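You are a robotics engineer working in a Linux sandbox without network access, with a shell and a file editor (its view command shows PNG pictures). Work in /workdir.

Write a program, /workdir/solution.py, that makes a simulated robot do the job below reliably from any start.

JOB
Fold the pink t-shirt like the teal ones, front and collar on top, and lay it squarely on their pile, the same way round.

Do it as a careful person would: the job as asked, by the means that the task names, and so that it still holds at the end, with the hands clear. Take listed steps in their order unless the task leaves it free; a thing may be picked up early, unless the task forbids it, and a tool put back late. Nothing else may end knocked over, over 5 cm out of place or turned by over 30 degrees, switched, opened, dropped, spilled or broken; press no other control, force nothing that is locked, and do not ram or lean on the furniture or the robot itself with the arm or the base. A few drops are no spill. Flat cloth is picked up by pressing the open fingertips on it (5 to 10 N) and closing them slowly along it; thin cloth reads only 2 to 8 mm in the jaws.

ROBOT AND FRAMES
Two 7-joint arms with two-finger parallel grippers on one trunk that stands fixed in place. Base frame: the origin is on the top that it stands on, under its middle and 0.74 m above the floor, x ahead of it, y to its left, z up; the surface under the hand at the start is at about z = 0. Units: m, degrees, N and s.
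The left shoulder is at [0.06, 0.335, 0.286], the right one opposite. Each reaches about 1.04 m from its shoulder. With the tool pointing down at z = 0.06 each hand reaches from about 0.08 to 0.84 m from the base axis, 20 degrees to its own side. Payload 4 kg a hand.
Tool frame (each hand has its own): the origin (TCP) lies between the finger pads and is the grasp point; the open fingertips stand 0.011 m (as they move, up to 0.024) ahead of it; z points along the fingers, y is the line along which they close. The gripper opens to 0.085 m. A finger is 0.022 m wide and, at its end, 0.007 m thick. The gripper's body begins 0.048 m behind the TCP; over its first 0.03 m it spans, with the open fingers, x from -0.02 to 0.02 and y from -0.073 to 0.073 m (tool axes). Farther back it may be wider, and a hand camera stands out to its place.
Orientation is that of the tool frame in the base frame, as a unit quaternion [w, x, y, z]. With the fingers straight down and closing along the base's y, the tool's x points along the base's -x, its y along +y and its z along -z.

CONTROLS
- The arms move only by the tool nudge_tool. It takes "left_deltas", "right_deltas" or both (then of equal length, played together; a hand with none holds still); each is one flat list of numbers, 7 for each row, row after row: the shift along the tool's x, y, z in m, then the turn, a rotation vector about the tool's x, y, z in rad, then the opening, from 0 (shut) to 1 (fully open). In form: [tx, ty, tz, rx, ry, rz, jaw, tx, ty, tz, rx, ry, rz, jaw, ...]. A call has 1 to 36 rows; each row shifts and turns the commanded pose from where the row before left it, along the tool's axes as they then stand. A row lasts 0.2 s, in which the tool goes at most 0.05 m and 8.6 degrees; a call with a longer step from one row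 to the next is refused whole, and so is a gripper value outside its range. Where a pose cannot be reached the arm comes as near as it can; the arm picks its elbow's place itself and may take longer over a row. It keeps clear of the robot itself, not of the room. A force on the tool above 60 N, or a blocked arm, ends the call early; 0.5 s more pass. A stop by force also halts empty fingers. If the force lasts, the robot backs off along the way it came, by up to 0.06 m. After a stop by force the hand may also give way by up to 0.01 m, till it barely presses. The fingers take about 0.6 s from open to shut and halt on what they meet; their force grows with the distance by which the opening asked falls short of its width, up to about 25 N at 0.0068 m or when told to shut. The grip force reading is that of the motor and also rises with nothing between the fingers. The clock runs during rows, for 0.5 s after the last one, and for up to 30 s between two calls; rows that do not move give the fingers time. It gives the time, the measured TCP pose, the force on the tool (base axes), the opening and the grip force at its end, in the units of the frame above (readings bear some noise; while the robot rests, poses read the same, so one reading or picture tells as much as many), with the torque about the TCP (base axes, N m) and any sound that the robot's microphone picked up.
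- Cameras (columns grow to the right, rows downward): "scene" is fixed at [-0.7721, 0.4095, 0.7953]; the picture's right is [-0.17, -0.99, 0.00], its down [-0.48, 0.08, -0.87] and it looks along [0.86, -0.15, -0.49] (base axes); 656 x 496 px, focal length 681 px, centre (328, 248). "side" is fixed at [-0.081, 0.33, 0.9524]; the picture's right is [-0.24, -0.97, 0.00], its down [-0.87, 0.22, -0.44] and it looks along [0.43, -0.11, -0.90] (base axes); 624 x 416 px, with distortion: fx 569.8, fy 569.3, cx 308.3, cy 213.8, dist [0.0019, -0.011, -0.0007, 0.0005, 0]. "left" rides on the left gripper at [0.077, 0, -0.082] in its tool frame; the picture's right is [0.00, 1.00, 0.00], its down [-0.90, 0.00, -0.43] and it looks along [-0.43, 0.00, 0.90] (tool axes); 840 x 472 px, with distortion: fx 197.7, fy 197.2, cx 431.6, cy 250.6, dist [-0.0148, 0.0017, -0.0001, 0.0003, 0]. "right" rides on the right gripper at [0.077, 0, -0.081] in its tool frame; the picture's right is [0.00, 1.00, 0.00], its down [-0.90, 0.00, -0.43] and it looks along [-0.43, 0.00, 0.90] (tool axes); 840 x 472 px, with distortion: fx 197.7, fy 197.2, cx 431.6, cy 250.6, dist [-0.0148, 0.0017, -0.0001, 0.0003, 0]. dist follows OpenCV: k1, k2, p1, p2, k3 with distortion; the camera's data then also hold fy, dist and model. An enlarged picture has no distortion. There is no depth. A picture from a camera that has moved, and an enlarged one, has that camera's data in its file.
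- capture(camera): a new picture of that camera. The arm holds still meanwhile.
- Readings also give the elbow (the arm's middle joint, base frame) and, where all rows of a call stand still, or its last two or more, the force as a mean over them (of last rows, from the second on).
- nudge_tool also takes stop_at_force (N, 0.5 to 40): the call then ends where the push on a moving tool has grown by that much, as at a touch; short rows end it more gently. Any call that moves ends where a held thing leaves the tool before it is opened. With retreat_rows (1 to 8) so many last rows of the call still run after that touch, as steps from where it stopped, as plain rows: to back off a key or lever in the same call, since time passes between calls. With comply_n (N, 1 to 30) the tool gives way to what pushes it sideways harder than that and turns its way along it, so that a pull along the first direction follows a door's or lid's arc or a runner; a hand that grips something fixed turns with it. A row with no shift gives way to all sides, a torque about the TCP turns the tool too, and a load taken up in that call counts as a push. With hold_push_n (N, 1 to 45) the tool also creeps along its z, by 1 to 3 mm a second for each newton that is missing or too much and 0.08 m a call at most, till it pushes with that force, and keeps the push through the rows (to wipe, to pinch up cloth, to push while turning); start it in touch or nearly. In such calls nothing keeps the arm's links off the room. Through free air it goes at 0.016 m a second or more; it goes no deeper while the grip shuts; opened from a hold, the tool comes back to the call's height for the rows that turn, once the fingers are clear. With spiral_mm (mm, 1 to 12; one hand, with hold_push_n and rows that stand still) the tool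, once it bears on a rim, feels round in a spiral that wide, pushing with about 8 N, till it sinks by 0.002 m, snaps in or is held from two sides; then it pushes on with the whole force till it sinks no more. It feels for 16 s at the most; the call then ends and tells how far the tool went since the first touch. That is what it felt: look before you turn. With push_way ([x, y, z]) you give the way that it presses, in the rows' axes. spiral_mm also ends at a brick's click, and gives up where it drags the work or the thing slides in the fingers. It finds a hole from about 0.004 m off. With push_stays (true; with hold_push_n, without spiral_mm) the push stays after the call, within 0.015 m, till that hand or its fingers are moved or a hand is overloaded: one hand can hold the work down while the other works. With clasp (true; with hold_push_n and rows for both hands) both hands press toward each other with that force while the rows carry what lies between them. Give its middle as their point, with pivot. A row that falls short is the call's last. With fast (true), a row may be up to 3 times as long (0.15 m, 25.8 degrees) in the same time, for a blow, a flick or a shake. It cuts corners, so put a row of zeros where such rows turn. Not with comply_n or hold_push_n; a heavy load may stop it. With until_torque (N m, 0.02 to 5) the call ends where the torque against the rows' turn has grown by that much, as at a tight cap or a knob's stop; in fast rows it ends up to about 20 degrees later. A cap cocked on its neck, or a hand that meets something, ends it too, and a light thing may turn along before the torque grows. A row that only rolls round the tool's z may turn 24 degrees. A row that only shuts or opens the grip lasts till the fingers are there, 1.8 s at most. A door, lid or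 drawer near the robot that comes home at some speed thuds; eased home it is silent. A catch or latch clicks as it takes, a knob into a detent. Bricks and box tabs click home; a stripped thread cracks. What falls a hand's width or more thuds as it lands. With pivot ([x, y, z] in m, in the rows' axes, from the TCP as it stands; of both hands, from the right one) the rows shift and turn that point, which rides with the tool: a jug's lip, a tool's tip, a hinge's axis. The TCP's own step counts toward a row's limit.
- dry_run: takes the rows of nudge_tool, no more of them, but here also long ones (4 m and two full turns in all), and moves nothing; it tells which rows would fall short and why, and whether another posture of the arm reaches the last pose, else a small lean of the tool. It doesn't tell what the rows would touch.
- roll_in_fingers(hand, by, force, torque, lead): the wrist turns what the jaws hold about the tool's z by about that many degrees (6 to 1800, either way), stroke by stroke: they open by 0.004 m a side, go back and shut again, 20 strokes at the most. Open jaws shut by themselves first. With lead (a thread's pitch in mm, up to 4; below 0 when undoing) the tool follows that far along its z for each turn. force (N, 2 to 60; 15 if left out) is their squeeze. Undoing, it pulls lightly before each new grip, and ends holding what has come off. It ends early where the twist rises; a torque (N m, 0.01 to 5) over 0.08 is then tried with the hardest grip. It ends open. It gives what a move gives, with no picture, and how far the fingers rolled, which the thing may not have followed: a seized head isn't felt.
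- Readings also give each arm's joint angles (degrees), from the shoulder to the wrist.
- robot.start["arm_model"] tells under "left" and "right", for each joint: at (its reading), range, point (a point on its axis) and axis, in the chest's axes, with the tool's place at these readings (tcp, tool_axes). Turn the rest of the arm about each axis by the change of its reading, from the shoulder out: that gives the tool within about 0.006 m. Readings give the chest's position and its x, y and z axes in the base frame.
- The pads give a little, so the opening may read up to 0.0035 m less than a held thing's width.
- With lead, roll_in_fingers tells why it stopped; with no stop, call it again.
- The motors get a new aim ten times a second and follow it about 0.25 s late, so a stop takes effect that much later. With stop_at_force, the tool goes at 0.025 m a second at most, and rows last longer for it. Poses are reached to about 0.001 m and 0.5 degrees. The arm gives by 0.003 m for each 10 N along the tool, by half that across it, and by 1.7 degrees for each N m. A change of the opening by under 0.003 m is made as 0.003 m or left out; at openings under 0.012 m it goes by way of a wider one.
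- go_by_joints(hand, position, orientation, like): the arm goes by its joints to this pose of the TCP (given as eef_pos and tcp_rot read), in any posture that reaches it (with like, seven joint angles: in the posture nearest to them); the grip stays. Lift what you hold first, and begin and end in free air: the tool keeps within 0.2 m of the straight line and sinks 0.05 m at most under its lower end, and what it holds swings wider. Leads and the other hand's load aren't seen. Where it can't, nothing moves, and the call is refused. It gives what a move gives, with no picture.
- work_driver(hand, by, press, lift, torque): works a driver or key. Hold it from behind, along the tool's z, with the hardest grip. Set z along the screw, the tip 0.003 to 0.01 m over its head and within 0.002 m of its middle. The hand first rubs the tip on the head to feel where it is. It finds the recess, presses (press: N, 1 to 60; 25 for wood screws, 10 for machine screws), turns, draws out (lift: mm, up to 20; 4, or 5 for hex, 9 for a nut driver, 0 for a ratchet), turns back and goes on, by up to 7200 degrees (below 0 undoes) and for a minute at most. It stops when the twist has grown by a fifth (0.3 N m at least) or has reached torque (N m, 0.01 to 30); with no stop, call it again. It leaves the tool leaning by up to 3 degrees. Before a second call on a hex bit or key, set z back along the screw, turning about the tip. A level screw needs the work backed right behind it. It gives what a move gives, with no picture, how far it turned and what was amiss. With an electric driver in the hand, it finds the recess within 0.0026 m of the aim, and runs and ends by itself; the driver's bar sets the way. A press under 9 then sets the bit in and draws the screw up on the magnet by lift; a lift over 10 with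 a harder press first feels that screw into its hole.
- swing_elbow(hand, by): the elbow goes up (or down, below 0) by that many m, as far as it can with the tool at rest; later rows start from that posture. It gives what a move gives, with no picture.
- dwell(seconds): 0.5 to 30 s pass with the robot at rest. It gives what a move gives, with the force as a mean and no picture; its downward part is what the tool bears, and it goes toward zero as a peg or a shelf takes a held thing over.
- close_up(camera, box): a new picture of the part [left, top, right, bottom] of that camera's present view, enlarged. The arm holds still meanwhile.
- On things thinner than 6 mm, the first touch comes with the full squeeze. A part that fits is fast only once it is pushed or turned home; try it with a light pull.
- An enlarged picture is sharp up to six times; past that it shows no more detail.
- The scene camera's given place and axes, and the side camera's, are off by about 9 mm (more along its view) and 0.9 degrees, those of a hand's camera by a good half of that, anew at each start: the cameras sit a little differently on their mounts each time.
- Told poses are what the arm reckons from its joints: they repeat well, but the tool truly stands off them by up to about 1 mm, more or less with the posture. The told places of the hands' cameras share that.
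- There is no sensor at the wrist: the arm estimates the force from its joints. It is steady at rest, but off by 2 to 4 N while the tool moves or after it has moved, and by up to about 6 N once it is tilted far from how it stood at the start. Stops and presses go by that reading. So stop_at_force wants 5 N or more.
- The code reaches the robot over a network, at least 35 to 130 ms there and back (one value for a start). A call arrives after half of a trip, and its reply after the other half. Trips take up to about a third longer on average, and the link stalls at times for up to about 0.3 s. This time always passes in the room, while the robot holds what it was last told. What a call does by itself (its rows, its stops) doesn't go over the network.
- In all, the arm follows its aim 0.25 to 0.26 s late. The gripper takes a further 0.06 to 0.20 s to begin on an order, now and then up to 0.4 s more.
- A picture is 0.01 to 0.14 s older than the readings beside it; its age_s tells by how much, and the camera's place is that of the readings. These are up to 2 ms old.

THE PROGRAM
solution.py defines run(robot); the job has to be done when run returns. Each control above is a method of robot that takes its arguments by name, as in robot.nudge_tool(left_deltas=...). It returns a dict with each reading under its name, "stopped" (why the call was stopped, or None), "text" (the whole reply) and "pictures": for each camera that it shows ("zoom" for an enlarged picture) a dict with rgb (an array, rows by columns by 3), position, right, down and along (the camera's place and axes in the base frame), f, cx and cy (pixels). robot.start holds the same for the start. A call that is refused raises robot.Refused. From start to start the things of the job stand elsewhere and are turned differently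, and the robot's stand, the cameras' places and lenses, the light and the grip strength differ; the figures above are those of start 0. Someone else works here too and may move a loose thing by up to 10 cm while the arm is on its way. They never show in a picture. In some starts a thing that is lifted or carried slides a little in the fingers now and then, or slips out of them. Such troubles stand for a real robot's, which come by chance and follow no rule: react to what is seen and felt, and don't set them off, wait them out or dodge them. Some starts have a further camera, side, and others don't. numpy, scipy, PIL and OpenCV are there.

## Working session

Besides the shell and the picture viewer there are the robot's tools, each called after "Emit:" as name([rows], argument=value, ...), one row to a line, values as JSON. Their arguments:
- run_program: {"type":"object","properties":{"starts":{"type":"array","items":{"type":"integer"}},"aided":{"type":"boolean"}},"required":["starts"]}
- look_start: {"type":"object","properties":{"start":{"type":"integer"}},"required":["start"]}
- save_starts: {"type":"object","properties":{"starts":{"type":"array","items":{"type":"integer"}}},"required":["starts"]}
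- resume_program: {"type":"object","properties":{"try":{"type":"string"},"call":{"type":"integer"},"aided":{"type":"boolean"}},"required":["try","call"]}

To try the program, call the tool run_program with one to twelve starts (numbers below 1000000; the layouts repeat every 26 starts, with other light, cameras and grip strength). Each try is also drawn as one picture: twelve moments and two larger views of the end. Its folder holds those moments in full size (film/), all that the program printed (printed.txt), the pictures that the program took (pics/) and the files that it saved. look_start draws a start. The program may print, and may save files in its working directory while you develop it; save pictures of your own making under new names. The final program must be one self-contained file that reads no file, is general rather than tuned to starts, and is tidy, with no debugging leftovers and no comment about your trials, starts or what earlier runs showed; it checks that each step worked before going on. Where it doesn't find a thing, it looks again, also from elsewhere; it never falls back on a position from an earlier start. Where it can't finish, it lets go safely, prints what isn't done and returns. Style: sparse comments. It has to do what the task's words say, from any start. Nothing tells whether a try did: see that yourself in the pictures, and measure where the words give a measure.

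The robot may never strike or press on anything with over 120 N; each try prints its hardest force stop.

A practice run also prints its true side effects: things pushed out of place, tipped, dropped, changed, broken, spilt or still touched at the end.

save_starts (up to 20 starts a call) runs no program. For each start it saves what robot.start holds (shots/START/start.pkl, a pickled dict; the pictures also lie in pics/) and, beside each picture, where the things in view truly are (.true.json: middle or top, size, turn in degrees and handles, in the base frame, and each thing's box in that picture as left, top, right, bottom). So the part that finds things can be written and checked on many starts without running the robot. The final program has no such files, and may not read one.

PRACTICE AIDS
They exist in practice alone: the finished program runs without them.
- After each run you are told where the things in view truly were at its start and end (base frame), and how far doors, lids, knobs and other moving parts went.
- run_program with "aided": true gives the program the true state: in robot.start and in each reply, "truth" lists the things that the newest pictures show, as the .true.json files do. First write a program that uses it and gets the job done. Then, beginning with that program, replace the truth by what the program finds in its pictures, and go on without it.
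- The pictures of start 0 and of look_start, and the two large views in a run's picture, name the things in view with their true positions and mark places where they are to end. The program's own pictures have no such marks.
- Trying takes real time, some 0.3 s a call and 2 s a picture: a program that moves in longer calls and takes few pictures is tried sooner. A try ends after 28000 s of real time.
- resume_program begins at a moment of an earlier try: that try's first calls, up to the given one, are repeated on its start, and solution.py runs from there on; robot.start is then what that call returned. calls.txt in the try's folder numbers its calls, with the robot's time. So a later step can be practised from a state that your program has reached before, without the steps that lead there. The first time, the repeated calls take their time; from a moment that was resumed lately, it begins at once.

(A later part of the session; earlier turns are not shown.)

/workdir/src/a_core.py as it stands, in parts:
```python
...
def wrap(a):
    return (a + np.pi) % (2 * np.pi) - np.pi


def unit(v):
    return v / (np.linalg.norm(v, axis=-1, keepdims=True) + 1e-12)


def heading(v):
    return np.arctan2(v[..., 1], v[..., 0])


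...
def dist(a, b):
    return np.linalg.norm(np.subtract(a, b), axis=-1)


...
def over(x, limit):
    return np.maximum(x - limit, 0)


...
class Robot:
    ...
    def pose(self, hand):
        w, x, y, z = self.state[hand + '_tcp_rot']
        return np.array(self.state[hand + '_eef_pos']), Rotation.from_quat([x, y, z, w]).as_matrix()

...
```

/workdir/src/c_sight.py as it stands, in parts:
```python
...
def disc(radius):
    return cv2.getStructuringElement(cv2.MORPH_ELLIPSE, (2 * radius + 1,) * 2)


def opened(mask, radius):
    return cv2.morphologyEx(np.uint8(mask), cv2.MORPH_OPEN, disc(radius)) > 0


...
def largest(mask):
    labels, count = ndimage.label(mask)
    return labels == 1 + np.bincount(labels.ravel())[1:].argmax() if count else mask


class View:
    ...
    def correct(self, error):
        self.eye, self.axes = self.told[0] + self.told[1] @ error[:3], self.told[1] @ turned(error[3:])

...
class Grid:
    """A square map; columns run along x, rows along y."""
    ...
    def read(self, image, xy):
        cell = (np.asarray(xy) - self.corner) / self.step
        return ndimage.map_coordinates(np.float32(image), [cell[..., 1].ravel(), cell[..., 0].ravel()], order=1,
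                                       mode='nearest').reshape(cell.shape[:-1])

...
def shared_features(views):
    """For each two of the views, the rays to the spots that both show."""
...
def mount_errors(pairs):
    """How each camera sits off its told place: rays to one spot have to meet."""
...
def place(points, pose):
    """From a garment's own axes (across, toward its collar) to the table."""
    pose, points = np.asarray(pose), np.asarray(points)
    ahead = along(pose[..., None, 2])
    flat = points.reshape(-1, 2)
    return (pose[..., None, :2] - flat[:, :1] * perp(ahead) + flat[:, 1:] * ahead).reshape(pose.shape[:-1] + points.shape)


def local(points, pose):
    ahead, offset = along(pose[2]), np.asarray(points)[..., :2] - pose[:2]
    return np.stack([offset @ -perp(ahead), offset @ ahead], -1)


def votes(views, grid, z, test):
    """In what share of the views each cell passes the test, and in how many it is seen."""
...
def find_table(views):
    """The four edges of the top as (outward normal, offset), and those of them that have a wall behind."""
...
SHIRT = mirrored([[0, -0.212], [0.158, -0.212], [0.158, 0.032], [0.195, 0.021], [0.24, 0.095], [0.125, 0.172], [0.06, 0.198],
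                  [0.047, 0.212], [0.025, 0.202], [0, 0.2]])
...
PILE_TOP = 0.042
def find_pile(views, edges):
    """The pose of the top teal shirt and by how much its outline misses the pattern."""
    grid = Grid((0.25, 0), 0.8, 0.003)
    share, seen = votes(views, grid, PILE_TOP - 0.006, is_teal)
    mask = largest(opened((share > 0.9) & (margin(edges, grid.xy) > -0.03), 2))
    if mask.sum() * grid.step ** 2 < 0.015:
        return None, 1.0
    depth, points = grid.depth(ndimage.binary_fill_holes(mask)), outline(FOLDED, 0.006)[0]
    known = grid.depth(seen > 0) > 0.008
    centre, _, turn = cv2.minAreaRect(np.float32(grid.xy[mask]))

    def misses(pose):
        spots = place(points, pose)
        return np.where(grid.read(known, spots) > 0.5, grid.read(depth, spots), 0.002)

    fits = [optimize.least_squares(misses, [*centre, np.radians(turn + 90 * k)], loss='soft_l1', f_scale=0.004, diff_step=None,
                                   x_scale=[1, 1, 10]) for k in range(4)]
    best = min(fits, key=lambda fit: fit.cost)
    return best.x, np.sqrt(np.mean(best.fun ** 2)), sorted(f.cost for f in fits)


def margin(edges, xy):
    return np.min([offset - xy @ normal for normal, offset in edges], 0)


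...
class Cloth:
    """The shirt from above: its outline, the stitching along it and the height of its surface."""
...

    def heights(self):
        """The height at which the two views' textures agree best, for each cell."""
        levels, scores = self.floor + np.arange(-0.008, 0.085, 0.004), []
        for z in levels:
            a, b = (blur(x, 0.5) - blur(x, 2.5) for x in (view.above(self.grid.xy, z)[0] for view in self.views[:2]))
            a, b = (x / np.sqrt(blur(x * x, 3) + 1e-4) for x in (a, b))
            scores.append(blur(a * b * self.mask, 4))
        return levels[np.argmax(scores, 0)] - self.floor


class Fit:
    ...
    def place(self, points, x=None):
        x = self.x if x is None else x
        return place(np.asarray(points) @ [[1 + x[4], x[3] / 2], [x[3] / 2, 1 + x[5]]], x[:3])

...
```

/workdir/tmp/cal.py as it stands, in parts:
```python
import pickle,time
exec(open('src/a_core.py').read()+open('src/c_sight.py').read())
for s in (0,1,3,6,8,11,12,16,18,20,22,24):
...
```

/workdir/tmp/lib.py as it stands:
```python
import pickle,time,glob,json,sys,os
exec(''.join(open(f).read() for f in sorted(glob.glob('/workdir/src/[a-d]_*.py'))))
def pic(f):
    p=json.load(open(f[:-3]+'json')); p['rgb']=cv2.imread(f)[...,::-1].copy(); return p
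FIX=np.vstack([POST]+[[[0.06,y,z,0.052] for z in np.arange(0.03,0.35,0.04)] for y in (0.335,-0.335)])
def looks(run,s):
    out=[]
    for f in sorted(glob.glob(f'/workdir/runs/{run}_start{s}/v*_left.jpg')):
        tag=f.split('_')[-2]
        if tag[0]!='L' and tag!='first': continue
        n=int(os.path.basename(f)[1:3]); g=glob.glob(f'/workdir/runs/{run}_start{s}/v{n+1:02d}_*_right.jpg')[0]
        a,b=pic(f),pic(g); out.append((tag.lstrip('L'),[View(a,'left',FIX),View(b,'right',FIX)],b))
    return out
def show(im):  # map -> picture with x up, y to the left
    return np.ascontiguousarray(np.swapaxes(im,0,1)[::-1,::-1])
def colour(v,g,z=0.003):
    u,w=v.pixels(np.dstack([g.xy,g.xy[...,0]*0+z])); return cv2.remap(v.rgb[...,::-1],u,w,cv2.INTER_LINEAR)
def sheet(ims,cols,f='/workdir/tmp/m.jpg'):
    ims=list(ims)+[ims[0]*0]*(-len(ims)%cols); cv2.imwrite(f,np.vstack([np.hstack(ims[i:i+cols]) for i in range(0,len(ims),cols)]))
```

View /workdir/tmp/m.jpg

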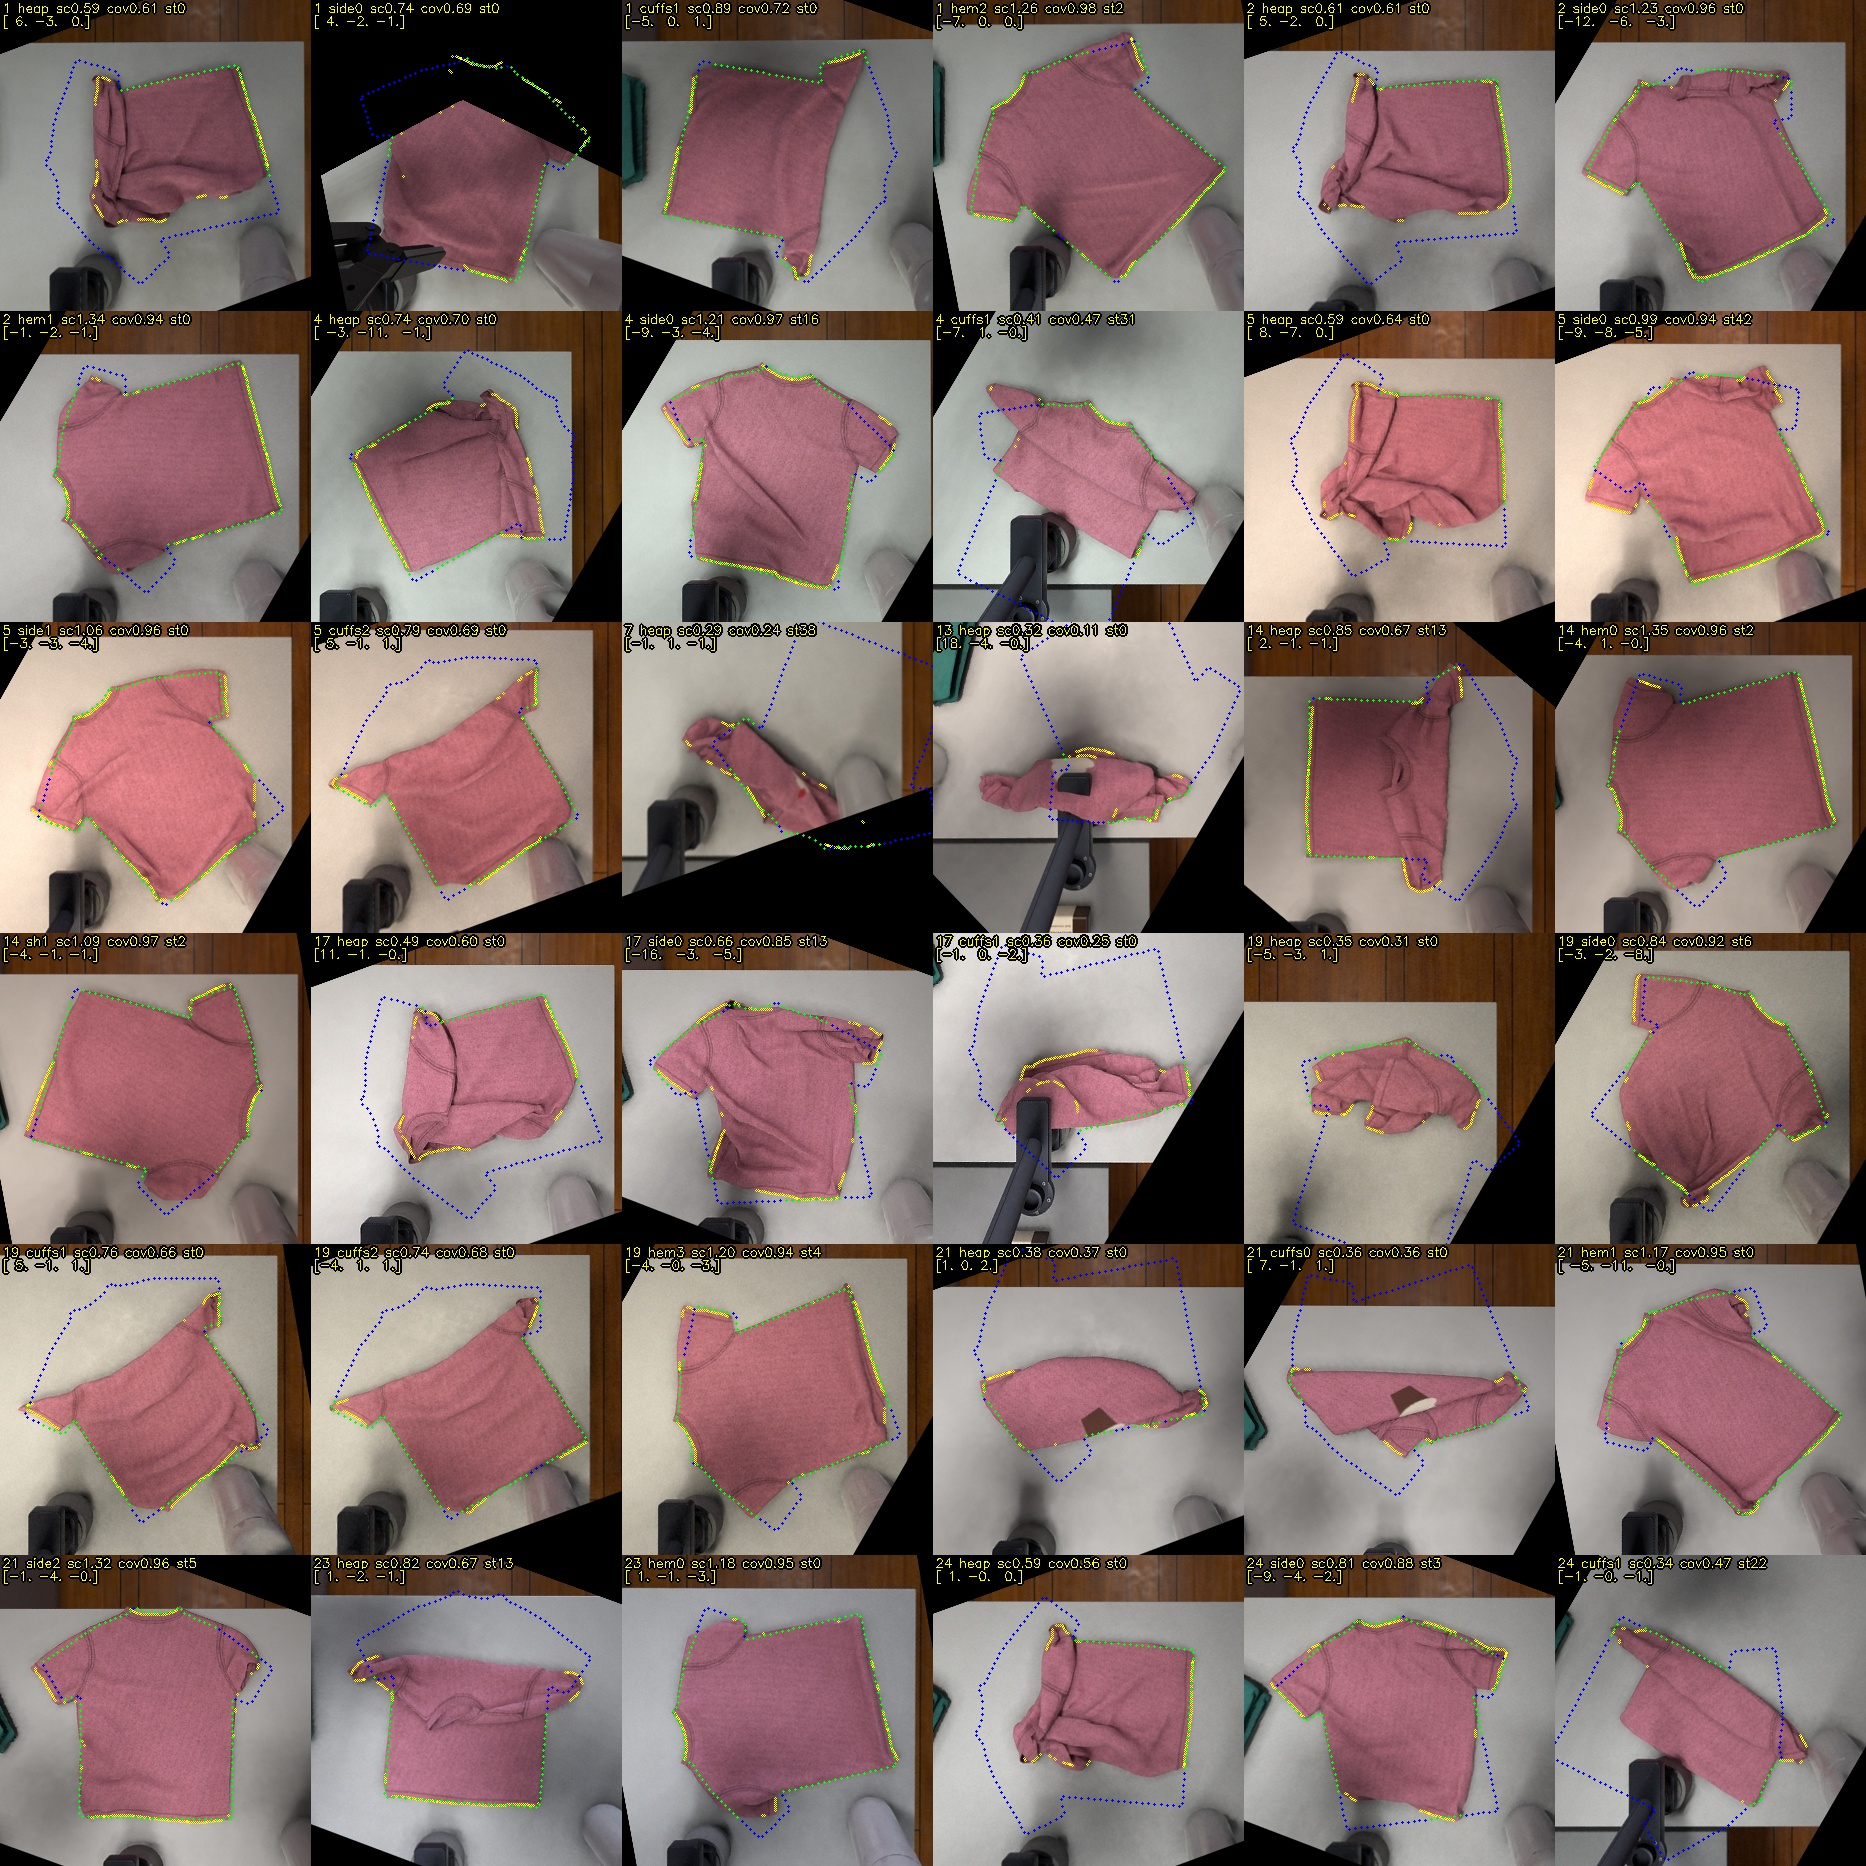

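```bash
cd /workdir; python3 - <<'E'
s=open('src/c_sight.py').read()
s=s.replace('''    share, seen = votes(views, grid, PILE_TOP - 0.006, is_teal)
    mask = largest(opened((share > 0.9) & (margin(edges, grid.xy) > -0.03), 2))
    if mask.sum() * grid.step ** 2 < 0.015:
        return None, 1.0
''','''    (top, seen), (foot, _) = (votes(views, grid, z, is_teal) for z in (PILE_TOP - 0.006, 0.012))
    mask = largest(opened((top > 0.9) & (foot > 0.9) & (margin(edges, grid.xy) > -0.03), 2))
    if mask.sum() * grid.step ** 2 < 0.015:
        return None, 1.0, 0.0
''').replace("grid = Grid((0.25, 0), 0.8, 0.003)","grid = Grid((0.25, 0), 0.8, 0.002)").replace('''loss='soft_l1', f_scale=0.004, diff_step=None,
                                   x_scale=[1, 1, 10]) for k in range(4)]
    best = min(fits, key=lambda fit: fit.cost)
    return best.x, np.sqrt(np.mean(best.fun ** 2)), sorted(f.cost for f in fits)''','''loss='soft_l1', f_scale=0.004, x_scale=[1, 1, 10])
            for k in range(4)]
    best, second = sorted(fits, key=lambda fit: fit.cost)[:2]
    return best.x, np.sqrt(np.mean(best.fun ** 2)), second.cost / best.cost''').replace('''"""The pose of the top teal shirt and by how much its outline misses the pattern."""''','''"""The pose of the top teal shirt, by how much its outline misses the pattern, and how much worse another way round fits."""''')
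s=s.replace('''    def heights(self):''','''    def grip(self, target, jaws, width):
        """The place nearest to the target at which both fingertips stand on the cloth."""
        spots = self.cells[np.argsort(dist(self.cells, target))[:1500]]
        pads = place([[a, b * width / 2] for a in (-0.009, 0.009) for b in (-1, 1)], [0, 0, jaws])
        short = over(0.003, self.grid.read(self.depth, spots[:, None] + pads)).max(1)
        return spots[np.argmin(dist(spots, target) + 2.5 * short)]

    def tips(self):
        """The corners that stand out of the outline, each with how much it looks like a free end of the shirt."""
        filled = self.grid.read(cv2.filter2D(np.float32(self.mask), -1, disc(20) / disc(20).sum()), self.rim)
        heights, found = self.heights(), []
        for k in np.flatnonzero((filled == ndimage.minimum_filter1d(filled, 15, mode='wrap')) & (filled < 0.44) & ~self.hidden):
            near = dist(self.cells, self.rim[k]) < 0.04
            inward = unit(self.cells[near].mean(0) - self.rim[k])
            height = np.percentile(heights[self.mask][near], 55)
            stitched = np.mean(np.roll(self.stitched, 6 - k)[:13] > 0.025)
            found.append((self.rim[k] + 0.012 * inward, 0.25 * (0.44 - filled[k]) + 0.02 * stitched - 2.5 * height, height))
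        return found

    def heights(self):''')
s+='''

class Band:
    """A shirt with its sides folded in, measured in its own axes."""

    def __init__(self, cloth, ahead):
        self.cloth = cloth
        centre, _, turn = cv2.minAreaRect(np.float32(cloth.cells))
        self.pose = np.r_[centre, ahead + wrap(4 * (np.radians(turn) - ahead)) / 4]
        for _ in range(2):
            cells = local(cloth.cells, self.pose)
            self.stations = np.arange(cells[:, 1].min() + 0.02, cells[:, 1].max() - 0.04, 0.006)
            self.sides = np.array([(u.min(), u.max()) for u in (cells[np.abs(cells[:, 1] - v) < 0.003, 0] for v in self.stations)])
            slope, middle = np.polyfit(self.stations, self.sides.mean(1), 1)
            self.pose = np.r_[place([middle, 0], self.pose), self.pose[2] - slope]
        self.width, self.taper = np.median(np.diff(self.sides)), np.polyfit(self.stations, np.diff(self.sides)[:, 0], 1)[0]
        cells, across = local(cloth.cells, self.pose), np.arange(-0.45, 0.45, 0.01) * self.width
        ends = np.array([(v.min(), v.max()) for v in (cells[np.abs(cells[:, 0] - u) < 0.002, 1] for u in across)])
        shifts = np.arange(-0.04, 0.04, 0.002)
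        misses = ends[:, 1] - np.interp(np.abs(across - shifts[:, None]), *SHIRT[9:3:-1].T)
        level = np.median(misses, 1)
        fault = np.abs(misses - level[:, None]).mean(1)
        self.neck, self.neck_fault = shifts[fault.argmin()], fault.min()
        self.top, self.bottom = level[fault.argmin()] + SHIRT[:, 1].max(), np.median(ends[:, 0])
        self.length = self.top - self.bottom

    def edges(self, v):
        return np.array([np.interp(v, self.stations, side) for side in self.sides.T])
'''
open('src/c_sight.py','w').write(s)
E
cat > tmp/t_tips.py <<'E'
exec(open('/workdir/tmp/t_fit.py').read().split("if __name__")[0])
for s in (1,2,4,5,7,13,14,17,19,21,23,24):
    L=looks('011',s); e=mount_errors(shared_features(L[0][1]+L[1][1]))
    for v in L[0][1]+L[1][1]: v.correct(e[v.hand])
    edges,_=find_table(L[0][1]); tag,V,p=L[1]; c=Cloth(V,p['pink']['centre'],edges); cc=np.array(p['pink']['centre'][:2]); hp=np.r_[cc,heading(np.array(p['pink']['neck'][:2])-cc)]
    T=c.tips(); pile=find_pile(L[0][1],edges)
    a,b=max(itertools.combinations(T,2),key=lambda ab:dist(ab[0][0],ab[1][0])+ab[0][1]+ab[1][1]); j=heading(a[0]-b[0])+np.pi/2
    print(s,round(dist(V[0].eye,V[1].eye),2),[(local(c.grip(x[0],j,.04),hp)*1000).round().astype(int).tolist() for x in (a,b)],[((local(t[0],hp)*1000).round().astype(int).tolist(),round(t[1]*1000),round(t[2]*1000)) for t in T], 'pile',round(np.degrees(wrap(pile[0][2]-p['pile'][2]))),((pile[0]-p['pile'])*1000).round()[:2],round(pile[2],1))
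E
python3 tmp/t_tips.py
```

```text
1 0.15 [[-61, -78], [6, 98]] [([-89, -16], -68, 28), ([-58, -93], 23, 8), ([28, -83], -39, 24), ([84, -30], -90, 52), ([101, 16], -28, 28), ([13, 111], 21, 8), ([-82, 9], -71, 32)] pile 2 [-0. -2.] 1.0
2 0.11 [[-62, -74], [1, 98]] [([-96, -17], -17, 12), ([-57, -88], 32, 4), ([23, -83], 17, 4), ([80, -34], -16, 28), ([91, 16], 13, 8), ([10, 110], 27, 8)] pile -178 [  9. -10.] 1.0
4 0.11 [[-63, -82], [4, 95]] [([-94, -21], -82, 36), ([-80, -76], -16, 16), ([-61, -96], 24, 8), ([24, -89], -36, 24), ([81, -39], -69, 48), ([97, 12], -20, 24), ([14, 109], 6, 16)] pile 0 [ 2. -5.] 1.3
5 0.12 [[-58, -79], [7, 92]] [([-87, -19], -90, 40), ([-54, -92], 1, 16), ([27, -85], -56, 32), ([83, -36], -90, 56), ([95, 30], -16, 24), ([17, 109], -5, 20)] pile 0 [ 2. -1.] 1.2
7 0.15 [[-60, -77], [5, 98]] [([-57, -94], -15, 24), ([25, -84], -80, 40), ([78, -33], -102, 56), ([99, 12], -59, 40), ([14, 114], -9, 24), ([-88, -12], -115, 48)] pile 0 [4. 3.] 1.4
13 0.16 [[-60, -78], [10, 95]] [([-56, -93], 32, 4), ([28, -86], -34, 24), ([85, -37], -81, 52), ([101, 14], 14, 12), ([17, 111], 13, 12), ([-81, 7], -31, 16)] pile 0 [-1.  1.] 1.5
14 0.16 [[-61, -76], [8, 97]] [([-57, -90], 14, 12), ([25, -81], -57, 32), ([81, -30], -106, 60), ([99, 15], -17, 24), ([16, 114], 7, 16), ([-80, 13], -78, 32)] pile -1 [-1. -1.] 1.6
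17 0.16 [[-63, -80], [84, 26]] [([-56, -91], -7, 20), ([27, -84], -64, 36), ([77, -34], -132, 64), ([94, 32], -28, 28), ([15, 111], -59, 40), ([-80, 10], -95, 40)] pile -1 [ 1. -2.] 1.1
19 0.16 [[-65, -74], [5, 101]] [([-59, -90], -17, 24), ([21, -81], -80, 40), ([76, -32], -101, 52), ([96, 14], -55, 40), ([12, 111], 7, 16), ([-79, 10], -103, 44)] pile -1 [ 4. -7.] 1.6
21 0.16 [[-60, -79], [8, 99]] [([-58, -94], 14, 12), ([23, -87], -69, 36), ([81, -37], -109, 59), ([96, 30], -65, 40), ([15, 111], 10, 16), ([-5, 105], -8, 20), ([-80, 8], -153, 64)] pile 0 [2. 0.] 1.1
23 0.16 [[-60, -72], [6, 103]] [([-55, -88], -16, 24), ([25, -81], -82, 44), ([77, -32], -118, 64), ([93, 32], -23, 28), ([13, 113], -31, 28), ([-78, 14], -97, 40)] pile -1 [ 3. -2.] 1.1
24 0.15 [[-58, -76], [10, 94]] [([-56, -91], -7, 20), ([30, -84], -34, 24), ([85, -35], -78, 52), ([100, 15], 14, 12), ([15, 110], 14, 12), ([-80, 6], -106, 44)] pile 1 [ 0. -2.] 1.1
```

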